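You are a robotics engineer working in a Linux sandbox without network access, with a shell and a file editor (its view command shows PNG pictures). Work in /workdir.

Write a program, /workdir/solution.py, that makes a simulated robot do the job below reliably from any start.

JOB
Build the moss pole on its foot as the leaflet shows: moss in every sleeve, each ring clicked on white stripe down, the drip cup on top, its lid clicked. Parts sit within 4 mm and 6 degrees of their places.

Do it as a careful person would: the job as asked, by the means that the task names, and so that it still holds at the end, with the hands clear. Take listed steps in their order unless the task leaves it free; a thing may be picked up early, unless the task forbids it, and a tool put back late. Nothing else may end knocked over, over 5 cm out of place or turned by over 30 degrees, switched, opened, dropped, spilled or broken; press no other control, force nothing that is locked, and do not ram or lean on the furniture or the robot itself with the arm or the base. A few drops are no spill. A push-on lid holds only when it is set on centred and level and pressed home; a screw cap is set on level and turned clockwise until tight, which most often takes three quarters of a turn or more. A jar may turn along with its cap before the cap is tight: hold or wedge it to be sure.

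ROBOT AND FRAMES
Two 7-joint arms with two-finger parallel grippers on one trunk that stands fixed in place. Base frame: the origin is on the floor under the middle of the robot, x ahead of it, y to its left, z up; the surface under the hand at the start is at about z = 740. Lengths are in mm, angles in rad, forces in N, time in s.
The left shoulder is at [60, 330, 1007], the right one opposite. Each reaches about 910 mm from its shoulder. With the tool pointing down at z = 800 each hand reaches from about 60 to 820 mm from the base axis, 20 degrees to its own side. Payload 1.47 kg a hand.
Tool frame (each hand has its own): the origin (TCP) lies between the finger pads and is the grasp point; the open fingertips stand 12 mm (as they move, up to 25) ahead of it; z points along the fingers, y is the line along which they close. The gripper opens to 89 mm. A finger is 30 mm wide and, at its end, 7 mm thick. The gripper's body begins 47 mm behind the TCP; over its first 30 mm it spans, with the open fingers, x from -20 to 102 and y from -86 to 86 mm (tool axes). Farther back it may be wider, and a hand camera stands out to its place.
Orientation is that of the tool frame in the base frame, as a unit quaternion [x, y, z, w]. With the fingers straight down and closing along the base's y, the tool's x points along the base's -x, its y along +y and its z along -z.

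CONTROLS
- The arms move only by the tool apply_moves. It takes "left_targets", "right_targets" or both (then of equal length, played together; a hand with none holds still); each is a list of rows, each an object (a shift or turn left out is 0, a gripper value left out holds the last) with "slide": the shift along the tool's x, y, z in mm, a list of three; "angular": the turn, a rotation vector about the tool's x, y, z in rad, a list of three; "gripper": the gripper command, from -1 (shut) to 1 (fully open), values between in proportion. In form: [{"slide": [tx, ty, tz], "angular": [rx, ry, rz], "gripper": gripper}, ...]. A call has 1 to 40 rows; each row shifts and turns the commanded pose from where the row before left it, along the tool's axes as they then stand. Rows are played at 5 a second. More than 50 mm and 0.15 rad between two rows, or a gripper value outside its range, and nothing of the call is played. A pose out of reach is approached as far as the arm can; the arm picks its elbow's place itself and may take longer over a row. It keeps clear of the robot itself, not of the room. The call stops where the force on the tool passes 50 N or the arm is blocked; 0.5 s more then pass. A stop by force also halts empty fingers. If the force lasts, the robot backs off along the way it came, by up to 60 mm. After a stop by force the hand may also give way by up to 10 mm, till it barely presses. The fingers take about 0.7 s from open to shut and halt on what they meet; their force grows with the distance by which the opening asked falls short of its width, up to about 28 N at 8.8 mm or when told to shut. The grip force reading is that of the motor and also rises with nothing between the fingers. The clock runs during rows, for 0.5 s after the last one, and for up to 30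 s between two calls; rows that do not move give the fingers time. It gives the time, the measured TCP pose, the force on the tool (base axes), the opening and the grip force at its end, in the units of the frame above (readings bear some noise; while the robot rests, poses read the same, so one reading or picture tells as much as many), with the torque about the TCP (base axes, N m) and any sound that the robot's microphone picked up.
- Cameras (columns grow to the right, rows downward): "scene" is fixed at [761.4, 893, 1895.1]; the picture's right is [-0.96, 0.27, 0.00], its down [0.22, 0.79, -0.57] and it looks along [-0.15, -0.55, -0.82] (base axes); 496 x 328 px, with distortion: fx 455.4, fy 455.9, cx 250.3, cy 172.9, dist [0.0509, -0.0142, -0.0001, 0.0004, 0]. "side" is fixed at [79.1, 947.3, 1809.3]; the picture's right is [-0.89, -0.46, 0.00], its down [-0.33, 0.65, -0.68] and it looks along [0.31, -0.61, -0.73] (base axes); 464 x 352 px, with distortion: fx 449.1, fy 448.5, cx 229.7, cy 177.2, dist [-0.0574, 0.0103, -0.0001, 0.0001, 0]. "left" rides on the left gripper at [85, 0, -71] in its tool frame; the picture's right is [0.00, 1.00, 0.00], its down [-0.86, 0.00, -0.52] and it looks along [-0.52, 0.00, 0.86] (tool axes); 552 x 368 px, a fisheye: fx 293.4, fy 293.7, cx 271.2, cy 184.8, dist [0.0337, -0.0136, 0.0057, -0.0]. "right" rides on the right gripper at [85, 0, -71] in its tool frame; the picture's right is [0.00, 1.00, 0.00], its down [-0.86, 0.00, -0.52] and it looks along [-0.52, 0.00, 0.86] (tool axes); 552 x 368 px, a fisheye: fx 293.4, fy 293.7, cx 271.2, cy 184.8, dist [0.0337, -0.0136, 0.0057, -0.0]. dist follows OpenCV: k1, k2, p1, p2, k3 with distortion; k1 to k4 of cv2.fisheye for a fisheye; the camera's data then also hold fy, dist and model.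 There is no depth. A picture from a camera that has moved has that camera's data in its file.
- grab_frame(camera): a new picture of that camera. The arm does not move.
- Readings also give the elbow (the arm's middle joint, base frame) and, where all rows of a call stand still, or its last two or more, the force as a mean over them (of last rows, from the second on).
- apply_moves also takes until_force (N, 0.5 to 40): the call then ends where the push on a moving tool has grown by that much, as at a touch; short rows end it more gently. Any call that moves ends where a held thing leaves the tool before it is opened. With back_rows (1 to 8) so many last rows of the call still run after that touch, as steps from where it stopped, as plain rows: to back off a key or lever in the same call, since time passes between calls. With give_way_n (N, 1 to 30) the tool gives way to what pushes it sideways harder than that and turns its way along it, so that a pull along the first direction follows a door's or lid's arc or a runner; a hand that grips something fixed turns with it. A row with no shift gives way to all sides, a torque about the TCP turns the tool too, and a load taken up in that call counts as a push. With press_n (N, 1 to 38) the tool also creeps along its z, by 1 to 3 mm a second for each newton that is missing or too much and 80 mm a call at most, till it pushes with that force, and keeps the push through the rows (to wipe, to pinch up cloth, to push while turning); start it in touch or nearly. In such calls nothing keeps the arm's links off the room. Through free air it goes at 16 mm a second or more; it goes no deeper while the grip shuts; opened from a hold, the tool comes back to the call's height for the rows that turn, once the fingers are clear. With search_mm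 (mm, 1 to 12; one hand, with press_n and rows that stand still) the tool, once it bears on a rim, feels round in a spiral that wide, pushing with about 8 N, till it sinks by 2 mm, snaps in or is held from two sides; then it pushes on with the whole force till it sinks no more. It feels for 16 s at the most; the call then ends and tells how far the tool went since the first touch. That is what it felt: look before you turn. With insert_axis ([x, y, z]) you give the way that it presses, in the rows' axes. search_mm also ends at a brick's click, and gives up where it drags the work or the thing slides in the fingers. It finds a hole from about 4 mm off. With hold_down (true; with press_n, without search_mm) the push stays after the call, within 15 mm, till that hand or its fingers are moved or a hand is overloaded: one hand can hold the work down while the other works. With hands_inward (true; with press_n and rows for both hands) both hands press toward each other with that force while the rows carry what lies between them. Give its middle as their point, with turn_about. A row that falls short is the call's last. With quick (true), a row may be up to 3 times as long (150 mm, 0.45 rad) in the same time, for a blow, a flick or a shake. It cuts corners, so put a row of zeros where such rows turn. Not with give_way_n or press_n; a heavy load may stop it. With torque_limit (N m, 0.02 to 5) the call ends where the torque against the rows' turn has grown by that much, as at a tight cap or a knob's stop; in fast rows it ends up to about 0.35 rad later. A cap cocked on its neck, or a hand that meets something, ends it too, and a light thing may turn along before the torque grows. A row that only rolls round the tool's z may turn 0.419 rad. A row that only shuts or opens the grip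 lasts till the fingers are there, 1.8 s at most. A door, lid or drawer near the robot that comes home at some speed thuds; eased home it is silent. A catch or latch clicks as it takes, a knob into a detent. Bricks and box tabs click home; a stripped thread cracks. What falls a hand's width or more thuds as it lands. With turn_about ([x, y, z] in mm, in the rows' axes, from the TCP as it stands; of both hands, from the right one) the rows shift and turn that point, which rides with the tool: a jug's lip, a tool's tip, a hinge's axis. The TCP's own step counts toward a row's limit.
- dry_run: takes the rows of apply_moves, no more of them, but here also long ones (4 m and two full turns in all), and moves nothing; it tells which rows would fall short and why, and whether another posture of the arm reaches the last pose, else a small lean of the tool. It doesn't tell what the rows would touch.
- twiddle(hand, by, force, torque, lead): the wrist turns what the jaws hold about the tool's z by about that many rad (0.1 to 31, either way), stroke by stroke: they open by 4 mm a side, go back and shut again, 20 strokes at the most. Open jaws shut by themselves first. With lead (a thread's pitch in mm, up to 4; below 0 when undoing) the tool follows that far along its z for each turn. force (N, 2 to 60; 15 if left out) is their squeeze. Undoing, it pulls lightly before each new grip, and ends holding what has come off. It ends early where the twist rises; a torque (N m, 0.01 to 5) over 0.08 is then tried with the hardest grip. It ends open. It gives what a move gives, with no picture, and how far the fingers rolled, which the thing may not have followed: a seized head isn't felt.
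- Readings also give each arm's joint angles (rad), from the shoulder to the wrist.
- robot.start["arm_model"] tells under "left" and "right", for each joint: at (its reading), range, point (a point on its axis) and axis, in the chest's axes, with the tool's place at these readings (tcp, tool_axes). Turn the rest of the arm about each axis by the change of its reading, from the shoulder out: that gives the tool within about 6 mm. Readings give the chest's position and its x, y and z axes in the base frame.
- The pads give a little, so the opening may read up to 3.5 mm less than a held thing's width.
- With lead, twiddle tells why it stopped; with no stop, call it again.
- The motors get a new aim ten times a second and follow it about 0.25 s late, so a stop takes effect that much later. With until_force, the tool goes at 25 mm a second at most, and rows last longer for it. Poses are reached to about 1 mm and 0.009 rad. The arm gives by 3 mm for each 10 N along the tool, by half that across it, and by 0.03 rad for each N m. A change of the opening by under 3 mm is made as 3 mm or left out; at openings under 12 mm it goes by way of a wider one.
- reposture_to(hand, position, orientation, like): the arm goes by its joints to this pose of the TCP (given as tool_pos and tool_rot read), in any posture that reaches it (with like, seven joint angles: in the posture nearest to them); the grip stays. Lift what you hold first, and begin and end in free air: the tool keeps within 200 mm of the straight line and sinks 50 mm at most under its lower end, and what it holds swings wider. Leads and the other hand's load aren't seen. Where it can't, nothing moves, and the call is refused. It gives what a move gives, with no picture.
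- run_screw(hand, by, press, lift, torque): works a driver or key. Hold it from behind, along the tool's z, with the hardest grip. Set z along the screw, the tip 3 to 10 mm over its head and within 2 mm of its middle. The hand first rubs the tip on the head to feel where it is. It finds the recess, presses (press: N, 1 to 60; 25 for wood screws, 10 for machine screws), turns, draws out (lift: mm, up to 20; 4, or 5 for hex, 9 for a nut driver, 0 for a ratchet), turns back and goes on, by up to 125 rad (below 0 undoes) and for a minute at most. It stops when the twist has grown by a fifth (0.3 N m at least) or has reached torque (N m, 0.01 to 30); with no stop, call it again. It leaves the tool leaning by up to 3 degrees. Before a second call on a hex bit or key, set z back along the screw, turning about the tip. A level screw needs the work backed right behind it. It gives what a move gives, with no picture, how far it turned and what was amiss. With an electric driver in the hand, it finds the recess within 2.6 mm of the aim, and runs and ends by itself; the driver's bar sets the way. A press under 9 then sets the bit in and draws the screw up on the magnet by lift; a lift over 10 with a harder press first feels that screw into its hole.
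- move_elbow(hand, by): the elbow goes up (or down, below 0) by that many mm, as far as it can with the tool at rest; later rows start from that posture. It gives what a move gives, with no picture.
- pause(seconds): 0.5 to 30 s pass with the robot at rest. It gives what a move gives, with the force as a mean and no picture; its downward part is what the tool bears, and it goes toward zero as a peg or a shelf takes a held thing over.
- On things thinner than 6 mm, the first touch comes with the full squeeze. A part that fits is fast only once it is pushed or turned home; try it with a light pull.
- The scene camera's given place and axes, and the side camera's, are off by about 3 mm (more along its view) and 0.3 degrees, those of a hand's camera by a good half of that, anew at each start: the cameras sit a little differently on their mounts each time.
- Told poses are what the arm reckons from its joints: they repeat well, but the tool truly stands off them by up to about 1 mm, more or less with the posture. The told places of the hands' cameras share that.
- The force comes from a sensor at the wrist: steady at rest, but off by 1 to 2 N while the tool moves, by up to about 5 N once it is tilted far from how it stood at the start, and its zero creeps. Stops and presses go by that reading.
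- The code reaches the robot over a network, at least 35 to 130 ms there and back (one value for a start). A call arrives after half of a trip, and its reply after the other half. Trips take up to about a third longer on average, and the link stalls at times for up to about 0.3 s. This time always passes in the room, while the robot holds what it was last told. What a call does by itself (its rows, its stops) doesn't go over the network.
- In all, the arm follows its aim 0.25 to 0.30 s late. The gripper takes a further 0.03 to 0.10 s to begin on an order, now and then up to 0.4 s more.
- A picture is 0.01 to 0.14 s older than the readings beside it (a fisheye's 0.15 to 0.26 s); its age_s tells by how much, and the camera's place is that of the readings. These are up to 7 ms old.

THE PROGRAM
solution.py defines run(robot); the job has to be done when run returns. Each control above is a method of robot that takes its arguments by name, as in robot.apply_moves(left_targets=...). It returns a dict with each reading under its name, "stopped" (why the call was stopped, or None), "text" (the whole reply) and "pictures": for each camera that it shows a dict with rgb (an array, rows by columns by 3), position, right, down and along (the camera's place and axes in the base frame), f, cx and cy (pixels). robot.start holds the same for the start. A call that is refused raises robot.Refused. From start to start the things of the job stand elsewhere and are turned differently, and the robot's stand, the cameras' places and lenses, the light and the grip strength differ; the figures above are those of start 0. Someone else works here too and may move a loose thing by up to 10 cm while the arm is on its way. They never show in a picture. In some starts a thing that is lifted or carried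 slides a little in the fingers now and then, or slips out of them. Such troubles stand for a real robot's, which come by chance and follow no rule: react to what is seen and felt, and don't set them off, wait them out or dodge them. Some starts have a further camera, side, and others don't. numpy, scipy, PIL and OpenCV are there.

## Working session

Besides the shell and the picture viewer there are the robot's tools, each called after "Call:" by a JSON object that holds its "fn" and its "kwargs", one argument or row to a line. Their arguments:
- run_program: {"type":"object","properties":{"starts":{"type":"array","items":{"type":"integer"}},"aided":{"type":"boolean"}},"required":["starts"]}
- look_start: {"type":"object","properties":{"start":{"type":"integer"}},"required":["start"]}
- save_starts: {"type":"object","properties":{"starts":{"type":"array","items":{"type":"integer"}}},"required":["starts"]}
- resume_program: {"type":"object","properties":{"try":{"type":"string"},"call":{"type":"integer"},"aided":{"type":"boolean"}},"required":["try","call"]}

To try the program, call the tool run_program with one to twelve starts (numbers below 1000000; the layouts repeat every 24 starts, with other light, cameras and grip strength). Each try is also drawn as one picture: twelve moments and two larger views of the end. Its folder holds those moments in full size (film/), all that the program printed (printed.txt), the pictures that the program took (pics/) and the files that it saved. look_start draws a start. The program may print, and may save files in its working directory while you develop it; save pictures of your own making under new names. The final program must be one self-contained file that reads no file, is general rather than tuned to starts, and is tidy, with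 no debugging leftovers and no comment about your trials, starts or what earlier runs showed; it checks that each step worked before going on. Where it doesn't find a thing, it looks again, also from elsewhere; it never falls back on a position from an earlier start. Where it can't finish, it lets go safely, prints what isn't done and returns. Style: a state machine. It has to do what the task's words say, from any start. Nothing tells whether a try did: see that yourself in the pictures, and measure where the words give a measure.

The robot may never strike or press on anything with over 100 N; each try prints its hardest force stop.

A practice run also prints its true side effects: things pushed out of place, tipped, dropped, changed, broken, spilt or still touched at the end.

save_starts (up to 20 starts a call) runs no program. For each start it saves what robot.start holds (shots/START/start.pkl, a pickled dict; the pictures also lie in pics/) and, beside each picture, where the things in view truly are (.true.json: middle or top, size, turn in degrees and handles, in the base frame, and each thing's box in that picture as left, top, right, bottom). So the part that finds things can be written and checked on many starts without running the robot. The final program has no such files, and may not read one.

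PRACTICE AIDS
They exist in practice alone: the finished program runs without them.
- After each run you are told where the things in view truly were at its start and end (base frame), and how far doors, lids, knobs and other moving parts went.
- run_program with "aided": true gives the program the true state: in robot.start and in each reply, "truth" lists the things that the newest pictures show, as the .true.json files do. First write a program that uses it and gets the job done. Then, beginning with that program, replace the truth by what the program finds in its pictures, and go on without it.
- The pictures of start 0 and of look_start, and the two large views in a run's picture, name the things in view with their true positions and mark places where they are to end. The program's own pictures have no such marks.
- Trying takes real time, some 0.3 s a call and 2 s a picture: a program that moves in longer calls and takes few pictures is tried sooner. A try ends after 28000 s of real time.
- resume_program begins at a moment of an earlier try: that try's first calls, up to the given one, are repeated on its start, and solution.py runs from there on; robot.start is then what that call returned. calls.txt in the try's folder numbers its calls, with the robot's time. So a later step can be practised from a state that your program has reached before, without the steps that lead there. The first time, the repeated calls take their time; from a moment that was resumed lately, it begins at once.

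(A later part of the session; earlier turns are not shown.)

```bash
cd /workdir; cat src/00_head* src/a_geom* src/a2_parts*; cat mk.sh build.sh
```

```text
"""Builds the moss pole on its foot: three times sleeve, moss and ring, then the cup and its lid.

The hand cameras find the parts by their colours and outlines. A model of the arms chooses a hand,
a grasp and a way that keep clear of everything else. A state machine takes each part through
fetching, aiming, seating and checking, and goes back a step wherever a check fails.
Lengths are in mm, angles in rad, forces in N.
"""

from dataclasses import dataclass, field, replace
from enum import Enum, auto
from itertools import islice, product

import cv2
import numpy as np
from scipy.spatial.transform import Rotation

HANDS = ("left", "right")
TABLE_Z = 740.0
BOARD_Z = 749.0
BOARD_SIZE = (320.0, 840.0)
FULL_OPENING = 89.0
LEVER = 250.0  # mm of error that count as much as one rad


# --------------------------------------------------------------------------------------------
# Geometry
# --------------------------------------------------------------------------------------------

UP = np.array([0.0, 0.0, 1.0])


def unit(v):
    v = np.asarray(v, float)
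    return v / np.maximum(np.linalg.norm(v, axis=-1, keepdims=True), 1e-12)


def turn(axis, angle):
    """The rotation matrix for a turn about a unit axis."""
    return Rotation.from_rotvec(np.asarray(axis, float) * angle).as_matrix()


def turn_onto(a, b):
    """The smallest rotation that takes the direction a to the direction b."""
    normal = np.cross(a, b)
    if np.linalg.norm(normal) < 1e-9:
        normal = across(a)[0]
    return turn(unit(normal), angle_between(a, b))


def angle_between(a, b):
    return float(np.arctan2(np.linalg.norm(np.cross(a, b)), np.dot(a, b)))


def across(axis):
    """Two unit vectors square to an axis and to each other; the first is level."""
    first = unit(np.cross(UP, axis) if abs(axis[2]) < 0.9999 else np.cross(axis, [1.0, 0.0, 0.0]))
    return first, np.cross(axis, first)


def level_directions(angles):
    return np.column_stack([np.cos(angles), np.sin(angles), np.zeros(len(angles))])


def circle(count):
    """So many level directions, all round."""
    return level_directions(np.linspace(0, 2 * np.pi, count, endpoint=False))


def pose(position, axes=np.eye(3)):
    """A 4 x 4 pose."""
    result = np.eye(4)
    result[:3, :3], result[:3, 3] = axes, position
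    return result


def shifted(tool, shift):
    return pose(tool[:3, 3] + shift, tool[:3, :3])


def placed(frame, points):
    """Points given in a frame, as seen from outside it."""
    return points @ frame[:3, :3].T + frame[:3, 3]


def pointing_down(yaw=0.0, pitch=0.0):
    """Tool axes with the fingers down; the camera looks along the yaw, farther with more pitch."""
    return turn(UP, yaw) @ turn([0, -1, 0], pitch) @ np.diag([-1.0, 1.0, -1.0])
# --------------------------------------------------------------------------------------------
# The kit
# --------------------------------------------------------------------------------------------

@dataclass(frozen=True)
class Kind:
    """A round part of the kit. Heights count from its bottom."""

    name: str
    pieces: tuple  # convex solids of revolution, each a list of (radius, height)
    width: float = 0.0  # across the place where it is held from above
    finger_floor: float = 0.0  # the fingertips reach down to here then
    leeway: float = 4.0  # they may be so much lower still when it goes onto the pole
    sink: float = 0.0  # how far its bottom goes below the rim that takes it
    drop: float = 0.0  # it is let go so far above its place
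    clicks: bool = False
    lying_lean: float = np.pi / 2  # of its axis when it has fallen over

    @property
    def radius(self):
        return max(r for piece in self.pieces for r, _ in piece)

    @property
    def height(self):
        return max(z for piece in self.pieces for _, z in piece)

    @property
    def waist(self):
        """The middle of its widest piece, where it is held from the side."""
        widest = max(self.pieces, key=max)
        return (widest[0][1] + widest[-1][1]) / 2


FOOT = Kind("foot", (((62, 0), (62, 9)), ((28, 9), (28, 28))))
SLEEVE = Kind("sleeve", (((23.2, 0), (23.7, 1.5), (23.7, 85)),),
              width=48, finger_floor=55, leeway=12, sink=16)
MOSS = Kind("moss", (((16.5, 0), (20.2, 7.5), (20.2, 71.5), (16.5, 79)),),
            width=40, finger_floor=57, sink=82, drop=29)
RING = Kind("ring", (((28, 0), (28, 29)),), width=56, finger_floor=4, leeway=12, sink=10, clicks=True)
CUP = Kind("cup", (((23.5, 0), (24, 18)), ((24, 18), (27, 22), (27, 50))),
           width=54, finger_floor=23, leeway=6, sink=16, lying_lean=1.42)
LID = Kind("lid", (((23, 0), (23, 7)), ((28, 7), (28, 10), (9, 14)), ((9, 14), (9, 27))),
           width=18, finger_floor=15, sink=7, clicks=True, lying_lean=2.41)
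STEPS = (SLEEVE, MOSS, RING) * 3 + (CUP, LID)
STRIPE_TOP = 8.0  # a ring is white up to here
RING_SHELF = (10.0, 13.0)  # the heights of the lower and upper face of its shelf
RING_HOLE = 10.0  # the radius of the hole in that
CUP_MOUTH = 24.0  # the inner radius of the cup's rim


@dataclass(eq=False)
class Part:
    """A part and its pose: the middle of its bottom and the direction to its top."""

    kind: Kind
    base: np.ndarray
    axis: np.ndarray = field(default_factory=UP.copy)
    sunk: float = 0.0  # so much of it is hidden in the part below

    @property
    def frame(self):
        return pose(self.base, np.column_stack([*across(self.axis), self.axis]))

    @property
    def middle(self):
        return self.at(self.kind.height / 2)

    @property
    def top(self):
        return self.at(self.kind.height)

    @property
    def lean(self):
        return angle_between(self.axis, UP)

    @property
    def heading(self):
        return np.arctan2(self.axis[1], self.axis[0])

    @property
    def lying(self):
        return 0.45 < self.lean < np.pi - 0.45

    @property
    def lowest(self):
        """The height of its lowest point."""
        return min(self.at(z)[2] - r * np.sin(self.lean) for piece in self.kind.pieces for r, z in piece)

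    def at(self, height):
        return self.base + height * self.axis

    def is_near(self, other, aside, above, turned):
        off = self.middle - other.middle
        return (np.hypot(off[0], off[1]) < aside and abs(off[2]) < above
                and angle_between(self.axis, other.axis) < turned)

    def centred(self, middle, axis):
        """The same part with its middle and axis elsewhere."""
        return replace(self, base=middle - axis * self.kind.height / 2, axis=axis)

    def moved(self, frame):
        return replace(self, base=placed(frame, self.base), axis=frame[:3, :3] @ self.axis)

    def flipped(self):
        return self.centred(self.middle, -self.axis)

    def laid(self, heading):
        """The same part fallen over, with its top towards a heading."""
        lean = self.kind.lying_lean
        return self.centred(self.middle, turn(UP, heading) @ [np.sin(lean), 0.0, np.cos(lean)])

    def resting(self, level):
        """The same part, raised or lowered until it touches that level."""
        return replace(self, base=self.base + (level - self.lowest) * UP)

    def hulls(self, pieces=None):
        """For each convex piece, points whose hull it is."""
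        outward, frame = circle(24), self.frame
        return [placed(frame, np.vstack([r * outward + z * UP for r, z in piece]))
                for piece in pieces or self.kind.pieces]

    def coloured_pieces(self, eye):
        """The pieces that show the part's own colour to this eye."""
        floor = self.sunk
        if self.kind is RING and (eye - self.base) @ self.axis > 0:
            floor = STRIPE_TOP
        return [[(r, max(z, floor)) for r, z in piece]
                for piece in self.kind.pieces if piece[-1][1] > floor]

    def distance(self, points):
        """How far points are from the part, which counts as solid."""
        along = (points - self.base) @ self.axis
        off = np.sqrt(np.maximum(np.sum((points - self.base) ** 2, -1) - along ** 2, 0))
        nearest = np.inf
        for piece in self.kind.pieces:
            side = off - max(r for r, _ in piece)
            end = np.maximum(piece[0][1] - along, along - piece[-1][1])
            outside = np.hypot(np.maximum(side, 0), np.maximum(end, 0))
            nearest = np.minimum(nearest, outside + np.minimum(np.maximum(side, end), 0))
        return nearest


def fingertip(opening):
    """How far the fingertips stand ahead of the TCP; they swing forward as they close."""
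    return np.sqrt(55.0 ** 2 - (opening / 2 - 9.0) ** 2) - 30.5


@dataclass
class Board:
    """The kit board: its middle and the directions across it (away from the robot) and along it."""

    middle: np.ndarray
    axes: np.ndarray

    def excess(self, points):
        """How far points are past its edges, across it and along it; negative over the board."""
        return np.abs((points[..., :2] - self.middle) @ self.axes) - np.array(BOARD_SIZE) / 2

    def outside(self, points):
        return self.excess(points).max(-1)

    def outward(self, point):
        """The way out over the edge that is nearest to a point."""
        axis = self.axes[:, np.argmax(self.excess(point))]
        return np.append(axis * np.sign((point[:2] - self.middle) @ axis), 0.0)

    def beyond(self, points):
        """How far points are past its far edge, where the leaflet stands."""
        return (points[..., :2] - self.middle) @ self.axes[:, 0] - BOARD_SIZE[0] / 2

    def level(self, points):
        """The height of whatever is under the points, board or table."""
        return np.where(self.outside(points) < 0, BOARD_Z, TABLE_Z)


cd /workdir; bash build.sh; if [ "$1" = final ]; then cp lib.py solution.py; else cat lib.py dev.py > solution.py; fi; python -c "import solution" && wc -l solution.py
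cd /workdir; cat src/00_head.py src/a_geom.py <(echo; echo) src/a2_parts.py $(ls src/[c-d]_*.py) src/b_arm.py $(ls src/[e-z]_*.py 2>/dev/null) > lib.py
```

```bash
cd /workdir; cat src/g_build*
```

```text
# --------------------------------------------------------------------------------------------
# The job
# --------------------------------------------------------------------------------------------

TOUCH_FORCE = 5.0
FIRM_FORCE = 10.0
CLICK_FORCE = 25.0
PRESS_FORCES = (30.0, 38.0)
GRIP_TOLERANCE = 4.5  # between the opening and the width of what is gripped
MOST_ASKEW = 3.5  # between a part's top and its place
MOST_SETBACKS = 14  # for one step of the leaflet
MOST_REPAIRS = 4  # of a part that is on the pole
VIEWPOINTS = ((380, 200), (330, 460), (500, 330), (300, 280), (480, 90), (480, 500))


class State(Enum):
    SURVEY = auto()
    CHOOSE = auto()
    APPROACH = auto()
    GRASP = auto()
    CARRY = auto()
    AIM = auto()
    SEAT = auto()
    CHECK = auto()
    STRAIGHTEN = auto()
    PRESS = auto()
    SET_DOWN = auto()
    RECOVER = auto()
    FINISH = auto()
    GIVE_UP = auto()


class Builder:
    """The state machine. Each state has a method of its name that returns the next state."""

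    def __init__(self, robot):
        self.hands = [Hand(robot, name) for name in HANDS]
        self.scene = Scene(Board(np.array([450.0, -40.0]), np.eye(2)))
        self.planner = Planner(self.scene, self.hands)
        self.first_views = [(hand, View(robot.start["pictures"][hand.name], hand.tool, hand.opening))
                            for hand in self.hands]
        for hand, view in self.first_views:
            self.block_robot(hand, view)
        self.plan = self.hand = self.rim = self.seat_pose = self.askew = None
        self.setbacks = self.repairs = self.unfound = 0
        self.felt = 0  # how often the next part has been felt to be in its place
        self.trouble, self.doubts = "", []

    def run(self):
        state = State.SURVEY
        while state is not None:
            state = getattr(self, state.name.lower())()

    def setback(self, trouble, state):
        """Notes what went wrong and goes back to a state, unless that has happened too often."""
        print(f"Step {len(self.scene.pole)}: {trouble}.")
        self.trouble, self.setbacks = trouble, self.setbacks + 1
        if self.hand:
            self.planner.mishaps.append((self.hand, self.hand.tool))
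        return state if self.setbacks <= MOST_SETBACKS else State.GIVE_UP

    def doubt(self, what):
        self.doubts.append(f"the {self.scene.steps_left[0].name} of step {len(self.scene.pole)} {what}")

    @property
    def click_due(self):
        return self.scene.steps_left[0].clicks and sum(hand.clicks for hand in self.hands) < 1

    @property
    def crooked(self):
        return np.linalg.norm(self.askew) > MOST_ASKEW

    def count_step(self):
        if self.click_due:
            self.doubt("was not heard to click")
        if self.scene.steps_left[0].clicks:
            for hand in self.hands:
                hand.clicks = 0
        self.scene.pole.append(self.scene.next_place())
        self.planner.mishaps.clear()
        self.setbacks = self.repairs = self.felt = 0

    # Looking and moving

    def block_robot(self, hand, view):
        other = self.planner.other(hand)
        centres, radii = arm_balls(other.arm, other.joints[None], other.opening, other.held)
        view.block_balls(centres[0], radii + 12)

    def classify(self, hand, view):
        hand.board_tone = view.board_tone(self.scene.board, self.scene.parts + hand.load, hand.board_tone)
        view.classify(hand.board_tone)

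    def look(self, hand):
        scene, view = self.scene, hand.look()
        self.block_robot(hand, view)
        pole_top = [scene.socket, scene.next_place()] if scene.pole else []
        view.block_solid(scene.leaflet_distance, hand.load + pole_top)
        self.classify(hand, view)
        return view

    def find_table(self, taken):
        """Finds the board and the open table round it in the views that the hands have taken."""
        scene, views = self.scene, [view for _, view in taken]
        for _ in range(2):
            for hand, view in taken:
                self.classify(hand, view)
            scene.board = find_board(views) or scene.board
        scene.open_table = find_open_table(views, scene.board)
        for view in views:
            view.block_solid(scene.leaflet_distance)

    def go(self, hand, posture):
        """Takes a hand to a posture by a clear way; tells whether it got there."""
        for _ in range(3):
            if np.abs(hand.joints - posture).max() < 0.05:
                return True
            start = hand.joints
            for way in islice(self.planner.ways(hand, posture), 8):
                if all(hand.reposture(waypoint) and not hand.lost_load for waypoint in way):
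                    return True
                if hand.lost_load:
                    return False
                if np.abs(hand.joints - start).max() > 0.05:
                    break
            else:
                return False
        return False

    def park(self, hand):
        parked = self.planner.parked[hand]
        return self.go(hand, parked) or (hand.rise(60) and self.go(hand, parked))

    def go_to_stop(self, stops):
        """Takes the working hand to the best of the stops that it can get to."""
        hand = self.hand
        if stops is not None:
            costs = stops.costs + carry_time(hand.joints, stops.postures)
            for index in np.argsort(costs)[:min(np.isfinite(costs).sum(), 6)]:
                if self.go(hand, stops.postures[index]):
                    return stops.tools[index]
                if hand.lost_load:
                    break
        return None

    def measure_load(self, view):
        """Finds how the held part sits in the fingers, and hides it in the view."""
        hand, slack = self.hand, (4, 4, 4, 0.08)
        part, quality = fit(hand.held.moved(hand.tool), [view], slack=slack)
        if quality < 0.85:
            pad = fingertip(hand.opening) * UP
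            for down, aside, tilt in product((0, -6, 6, 13), (-7, 0, 7), (-0.22, 0, 0.22)):
                swing = turn([0, 1, 0], tilt)
                guess = hand.held.moved(pose(pad - swing @ pad + [aside, 0, down], swing))
                other, other_quality = fit(guess.moved(hand.tool), [view], slack=(8, 8, 8, 0.15))
                if other_quality > max(quality + 0.15, FAIR_FIT):
                    part, quality = other, other_quality
        if quality > 0.45:
            held = part.moved(np.linalg.inv(hand.tool))
            hand.held = held.centred(held.middle, unit(held.axis * [1, 0, 1]))
        view.blocked |= view.parts_mask(hand.load, grow=3)

    def measure_rim(self, view):
        """Where this view shows the middle of the rim that takes the next part; None if it does not."""
        socket = self.scene.socket
        seen = self.scene.find_on_pole(socket, view)
        return seen and view.in_line(seen.top, socket.top[2] + self.hand.calibrate(view, seen, socket))

    def take(self, part):
        """Notes that the fingers have shut on a part, which centres it between them."""
        hand = self.hand
        held = part.moved(np.linalg.inv(hand.tool))
        hand.held = held.centred(held.middle * [1, 0, 1], unit(held.axis * [1, 0, 1]))
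        hand.held_width, self.scene.in_hand = hand.opening, part.kind

    def let_go(self):
        self.hand.grip(finger_opening(self.hand.held_width))
        self.hand.held = self.scene.in_hand = None

    def put_down(self, tool):
        """Lowers the held part to that pose of the tool, or until it touches, and lets go."""
        hand = self.hand
        hand.slide((shifted(tool, 60 * UP), 10), (shifted(tool, 8 * UP), 5), (shifted(tool, -8 * UP), 2),
                   until_force=TOUCH_FORCE)
        self.scene.loose.append(self.scene.rested(hand.held.moved(hand.tool)))
        self.let_go()
        hand.rise(self.planner.hover_heights(hand.aim))
        hand.grip(FULL_OPENING)

    def downward(self):
        return (-UP @ self.hand.tool[:3, :3]).tolist()

    # The states

    def survey(self):
        """Looks over the table from one viewpoint after another until everything is found."""
        scene, taken, self.first_views = self.scene, self.first_views, []
        for count, (x, y) in enumerate(VIEWPOINTS, 1):
            for hand in sorted(self.hands, key=lambda h: h.arm.outward * h.tool[1, 3]):
                if self.go(hand, self.planner.viewpoint(hand, x, y, 1130 if len(scene.pole) < 8 else 1170)):
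                    taken.append((hand, self.look(hand)))
            views = [view for _, view in taken]
            if count == 1:
                continue
            if not scene.pole:
                self.find_table(taken)
            if scene.find_foot(views):
                scene.loose = []
                scene.find_missing(views, margin=170.0 if count == 2 else 400.0)
                if scene.unfound == 0:
                    break
        self.unfound = scene.unfound
        if not scene.pole:
            return self.setback("the foot is not to be seen", State.GIVE_UP)
        if self.hand and self.hand.held:
            return State.CARRY
        if self.felt and scene.missing(scene.steps_left[0]) > 0:
            self.doubt("was felt to seat and is nowhere else, but was not seen in its place")
            self.count_step()
            return State.CHOOSE
        self.repairs = self.felt = 0
        if not any(part.kind is scene.steps_left[0] for part in scene.loose):
            return self.setback(f"no {scene.steps_left[0].name} is to be seen", State.GIVE_UP)
        return State.CHOOSE

    def choose(self):
        """Picks a hand, a part and a grasp, and takes the hand over that part."""
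        if not self.scene.steps_left:
            return State.FINISH
        if self.scene.unfound > self.unfound:
            return State.SURVEY
        self.unfound = self.scene.unfound
        for plan in self.planner.choices():
            if self.park(self.planner.other(plan.hand)) and self.go(plan.hand, plan.posture):
                self.plan, self.hand = plan, plan.hand
                return State.APPROACH
        return self.setback(f"there is no clear way to a {self.scene.steps_left[0].name}", State.SURVEY)

    def approach(self):
        """Looks at the part from close by and brings the open fingers down round it."""
        hand, plan = self.hand, self.plan
        self.scene.update(self.look(hand), wanted=self.scene.nearest(plan.part))
        part = self.scene.nearest(plan.part)
        if part is None or np.linalg.norm(part.middle - plan.part.middle) > 20:
            return self.setback(f"the {plan.part.kind.name} is not where it was seen", State.CHOOSE)
        grasp, opening = plan.grasp_of(part), finger_opening(plan.width)
        if (angle_between(part.axis, plan.part.axis) > 0.15
                or not self.planner.can_slide(hand, grasp, opening, [part])):
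            return self.setback(f"the {part.kind.name} needs another grasp", State.CHOOSE)
        self.plan = replace(plan, part=part, grasp=grasp)
        above = shifted(grasp, (hand.aim[2, 3] - grasp[2, 3]) * UP)
        if not hand.slide((above, 10), (grasp, 10), opening=opening, until_force=TOUCH_FORCE):
            hand.slide((above, 20), opening=opening)
            hand.grip(FULL_OPENING)
            return self.setback("the hand met something on its way down", State.CHOOSE)
        return State.GRASP

    def grasp(self):
        """Closes the fingers if the part is still between them, and lifts it."""
        hand, part = self.hand, self.plan.part
        hover = self.planner.hover_heights(self.plan.grasp)
        view, rest = self.look(hand), self.scene.rested(part)
        seen, quality = fit(part, [view], self.scene.others(part), slack=(8, 8, 4, 0.12))
        if quality > 0.4 and seen.is_near(part, aside=7, above=8, turned=0.15):
            hand.grip(0)
            if abs(hand.opening - self.plan.width) < GRIP_TOLERANCE:
                if rest.lean < 0.02:
                    seen = seen.centred(seen.middle - hand.calibrate(view, seen, rest) * UP, rest.axis)
                self.take(seen)
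                self.scene.loose.remove(part)
                hand.rise(CLEAR_HEIGHT - part.lowest)
                return State.RECOVER if hand.lost_load else State.SET_DOWN if self.plan.relay else State.CARRY
            hand.grip(finger_opening(self.plan.width))
        elif quality > GOOD_FIT:
            self.scene.loose[self.scene.loose.index(part)] = self.scene.rested(seen)
        hand.rise(hover)
        hand.grip(FULL_OPENING)
        return self.setback(f"the {part.kind.name} is not between the fingers", State.CHOOSE)

    def carry(self):
        """Takes the held part to where it and the pole's top are both in view."""
        hand = self.hand
        if hand.fits_on_pole and self.park(self.planner.other(hand)):
            if self.go_to_stop(self.planner.pole_stops(hand, hand.held)) is not None:
                return State.AIM
        if hand.lost_load:
            return State.RECOVER
        return self.setback(f"the {hand.held.kind.name} cannot go on the pole as it is held", State.SET_DOWN)

    def aim(self):
        """Measures the held part and the pole in one picture, and lines the one up over the other."""
        hand, scene = self.hand, self.scene
        view, expected = self.look(hand), scene.socket
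        if hand.lost_load:
            return State.RECOVER
        self.measure_load(view)
        scene.update(view)
        self.rim = self.measure_rim(view)
        if self.rim is None:
            return self.setback("the pole's top is not to be seen", State.SURVEY)
        scene.move_pole((self.rim - scene.socket.top) * [1, 1, 0])
        held = hand.held.moved(hand.tool)
        if np.linalg.norm(scene.socket.top - expected.top) > 15 or held.lean > 0.12 or not hand.fits_on_pole:
            return self.setback("the part or the pole has shifted", State.CARRY)
        axes = turn_onto(held.axis, UP) @ hand.tool[:3, :3]
        self.seat_pose = pose(self.rim - held.kind.sink * UP - axes @ hand.held.base, axes)
        hand.slide((shifted(self.seat_pose, (held.kind.sink + LOOK_GAP - 5) * UP), 15))
        return State.RECOVER if hand.lost_load else State.SEAT

    def seat(self):
        """Lowers the part into the pole, feels for the opening if need be, and pushes it home.

        A part that sticks half way is let go there: drawn out, it could take the pole's top along.
        """
        hand, kind = self.hand, self.hand.held.kind

        def height():
            return hand.tool[2, 3] - self.seat_pose[2, 3] - kind.drop

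        def caught(highest):
            return not free and not hand.lost_load and 4 < height() < highest

        def lower(start, *stages, force=TOUCH_FORCE):
            legs = [(shifted(start, (left - height()) * UP), step) for left, step in stages]
            return hand.slide(*legs, until_force=force)

        hand.rest()
        amiss = (self.rim - hand.held.moved(hand.tool).base) * [1, 1, 0]
        rim, end = kind.sink - kind.drop, 0.0 if kind.drop else -9.0
        stages = (height() - 3, 5), (rim + 4, 5), (max(rim - 6, 0), 2), (end, 3)
        free = lower(shifted(hand.aim, amiss), *stages)
        if caught(rim + 6):
            free = lower(hand.aim, (end, 2), force=FIRM_FORCE)
        if caught(rim + 6):
            hand.play([{}] * 3, press_n=FIRM_FORCE - 1, search_mm=4, insert_axis=self.downward())
            hand.aim = hand.tool
        if caught(rim - 2):
            free = lower(hand.aim, (end, 2), force=FIRM_FORCE)
        if hand.lost_load:
            return State.RECOVER
        if height() > max(rim - 4, 4) or (free and not kind.drop):
            hand.rise(rim + LOOK_GAP - height())
            return self.setback(f"the {kind.name} did not find its seat", State.CARRY)
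        self.felt = int(height() <= 4)
        if self.felt and self.click_due:
            touching = hand.aim
            lower(touching, (height() - 18, 1.5), force=CLICK_FORCE)
            hand.slide((shifted(touching, (hand.tool[2, 3] - touching[2, 3]) * UP), 10))
        self.let_go()
        return State.CHECK

    def check(self):
        """Draws the hand back and looks at the part. It counts as placed once two looks or feels agree."""
        hand, scene, place = self.hand, self.scene, self.scene.next_place()
        for _ in range(2):
            hand.rise(max(place.top[2] + 50 - hand.aim[2, 3], 30))
            hand.grip(FULL_OPENING)
            view = self.look(hand)
            seen, self.askew = scene.find_seated(view)
            if self.crooked or not seen:
                scene.centre_on_foot(view)
                seen, self.askew = scene.find_seated(view)
            if seen:
                break
        sure = seen if place.kind is MOSS else seen + self.felt >= 2
        unsure = not sure and place.kind is not MOSS and (seen or self.felt)
        if (self.crooked or unsure or (sure and self.click_due)) and self.repairs < MOST_REPAIRS:
            self.repairs += 1
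            return State.STRAIGHTEN if self.crooked or unsure else State.PRESS
        if not sure:
            return self.setback(f"the {place.kind.name} is not seen in its place", State.SURVEY)
        if self.crooked:
            self.doubt("seems to sit askew")
        self.count_step()
        scene.update(view)
        return State.CHOOSE

    def straighten(self):
        """Grips the pole's top to feel that it is there, and pushes it upright.

        A cocked ring or lid that has yet to click, or a cup that stays cocked, is lifted off instead.
        """
        hand, scene, axes = self.hand, self.scene, self.hand.tool[:3, :3]
        top = scene.socket if scene.steps_left[0] is MOSS else scene.next_place()
        kind, opening = top.kind, finger_opening(top.kind.width)
        hold = top.at(kind.finger_floor + (5 if kind.clicks else 9))
        upright = pose(hold - fingertip(kind.width) * axes[:, 2], axes)
        grasp = shifted(upright, self.askew)
        if not hand.slide((shifted(grasp, 45 * UP), 10), (grasp, 10), opening=opening,
                          until_force=TOUCH_FORCE):
            return State.CHECK
        hand.grip(0)
        spare = hand.opening - kind.width
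        if spare < -GRIP_TOLERANCE:
            self.felt = 0
            hand.grip(opening)
            hand.rise(100)
            hand.grip(FULL_OPENING)
            return self.setback(f"the {kind.name} is not on the pole", State.SURVEY)
        if self.crooked and spare < GRIP_TOLERANCE and (self.click_due or (kind is CUP and self.repairs > 1)):
            self.felt = 0
            self.take(Part(kind, top.base + self.askew + 3 * UP))
            hand.rise(kind.sink + LOOK_GAP)
            return State.CARRY
        hand.slide((upright, 2), (shifted(upright, -12 * UP), 2), until_force=FIRM_FORCE)
        hand.grip(opening)
        if kind is scene.steps_left[0]:
            self.felt += 1
        return State.CHECK

    def press(self):
        """Pushes a ring home on its shelf, or the lid on its knob, with the shut fingers."""
        hand, place = self.hand, self.scene.next_place()
        height = place.at(RING_SHELF[1])[2] if place.kind is RING else place.top[2]
        axes = hand.tool[:3, :3]
        spot = np.append((place.top + self.askew)[:2], height + 3)
        touching = pose(spot - fingertip(0) * axes[:, 2], axes)
        above = shifted(touching, (place.top[2] + 12 - height) * UP)
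        hand.grip(0)
        hand.slide((above, 10), (shifted(touching, 4 * UP), 3), (shifted(touching, -26 * UP), 1.5),
                   until_force=PRESS_FORCES[self.repairs > 1])
        hand.slide((above, 10))
        return State.CHECK

    def set_down(self):
        """Stands the held part on a free spot of the board, to take it anew."""
        hand = self.hand
        tool = self.go_to_stop(self.planner.spot_stops(hand, hand.held, hand.held_width))
        if hand.lost_load:
            return State.RECOVER
        if tool is None:
            return self.setback(f"there is no room to put the {hand.held.kind.name} down", State.GIVE_UP)
        planned, view = hand.held.moved(tool), self.look(hand)
        self.measure_load(view)
        self.scene.update(view)
        axes = turn_onto(tool[:3, :3] @ hand.held.axis, planned.axis) @ tool[:3, :3]
        tool = kept_above(self.planner.tools_for(hand.held, planned, [axes]), hand.held_width, BOARD_Z)[0]
        if (min(part.distance(planned.middle) for part in self.scene.parts) < planned.kind.radius + 15
                or not self.planner.can_slide(hand, tool, hand.opening, [])):
            return self.setback("the spot is not free", State.SET_DOWN)
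        self.put_down(tool)
        self.scene.update(self.look(hand))
        self.setbacks += 1
        return State.CHOOSE if self.setbacks <= MOST_SETBACKS else State.GIVE_UP

    def recover(self):
        """Opens the empty hand and looks for the part that has left it, on the pole if it was over that."""
        hand, part = self.hand, self.hand.held.moved(self.hand.tool)
        over_pole = (np.hypot(*(part.base - self.scene.socket.top)[:2]) < 30
                     and part.kind is self.scene.steps_left[0])
        self.let_go()
        hand.rise(max(CLEAR_HEIGHT + 60 - hand.aim[2, 3], 20))
        hand.grip(FULL_OPENING)
        return self.setback(f"the {part.kind.name} has slipped out of the fingers",
                            State.CHECK if over_pole else State.SURVEY)

    def finish(self):
        for hand in self.hands:
            self.park(hand)
        print("Not sure: " + "; ".join(self.doubts) + "." if self.doubts else "The moss pole is built.")

    def give_up(self):
        """Puts back what is held, takes the hands away and tells what is left to do."""
        if self.hand and self.hand.held:
            self.go(self.hand, self.plan.posture)
            self.put_down(shifted(self.hand.aim, (self.plan.grasp[2, 3] - self.hand.aim[2, 3]) * UP))
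        for hand in self.hands:
            self.park(hand)
        left = ", ".join(kind.name for kind in self.scene.steps_left)
        print(f"Not done, because {self.trouble}. Still to go on the pole: {left}.")


def run(robot):
    Builder(robot).run()
```

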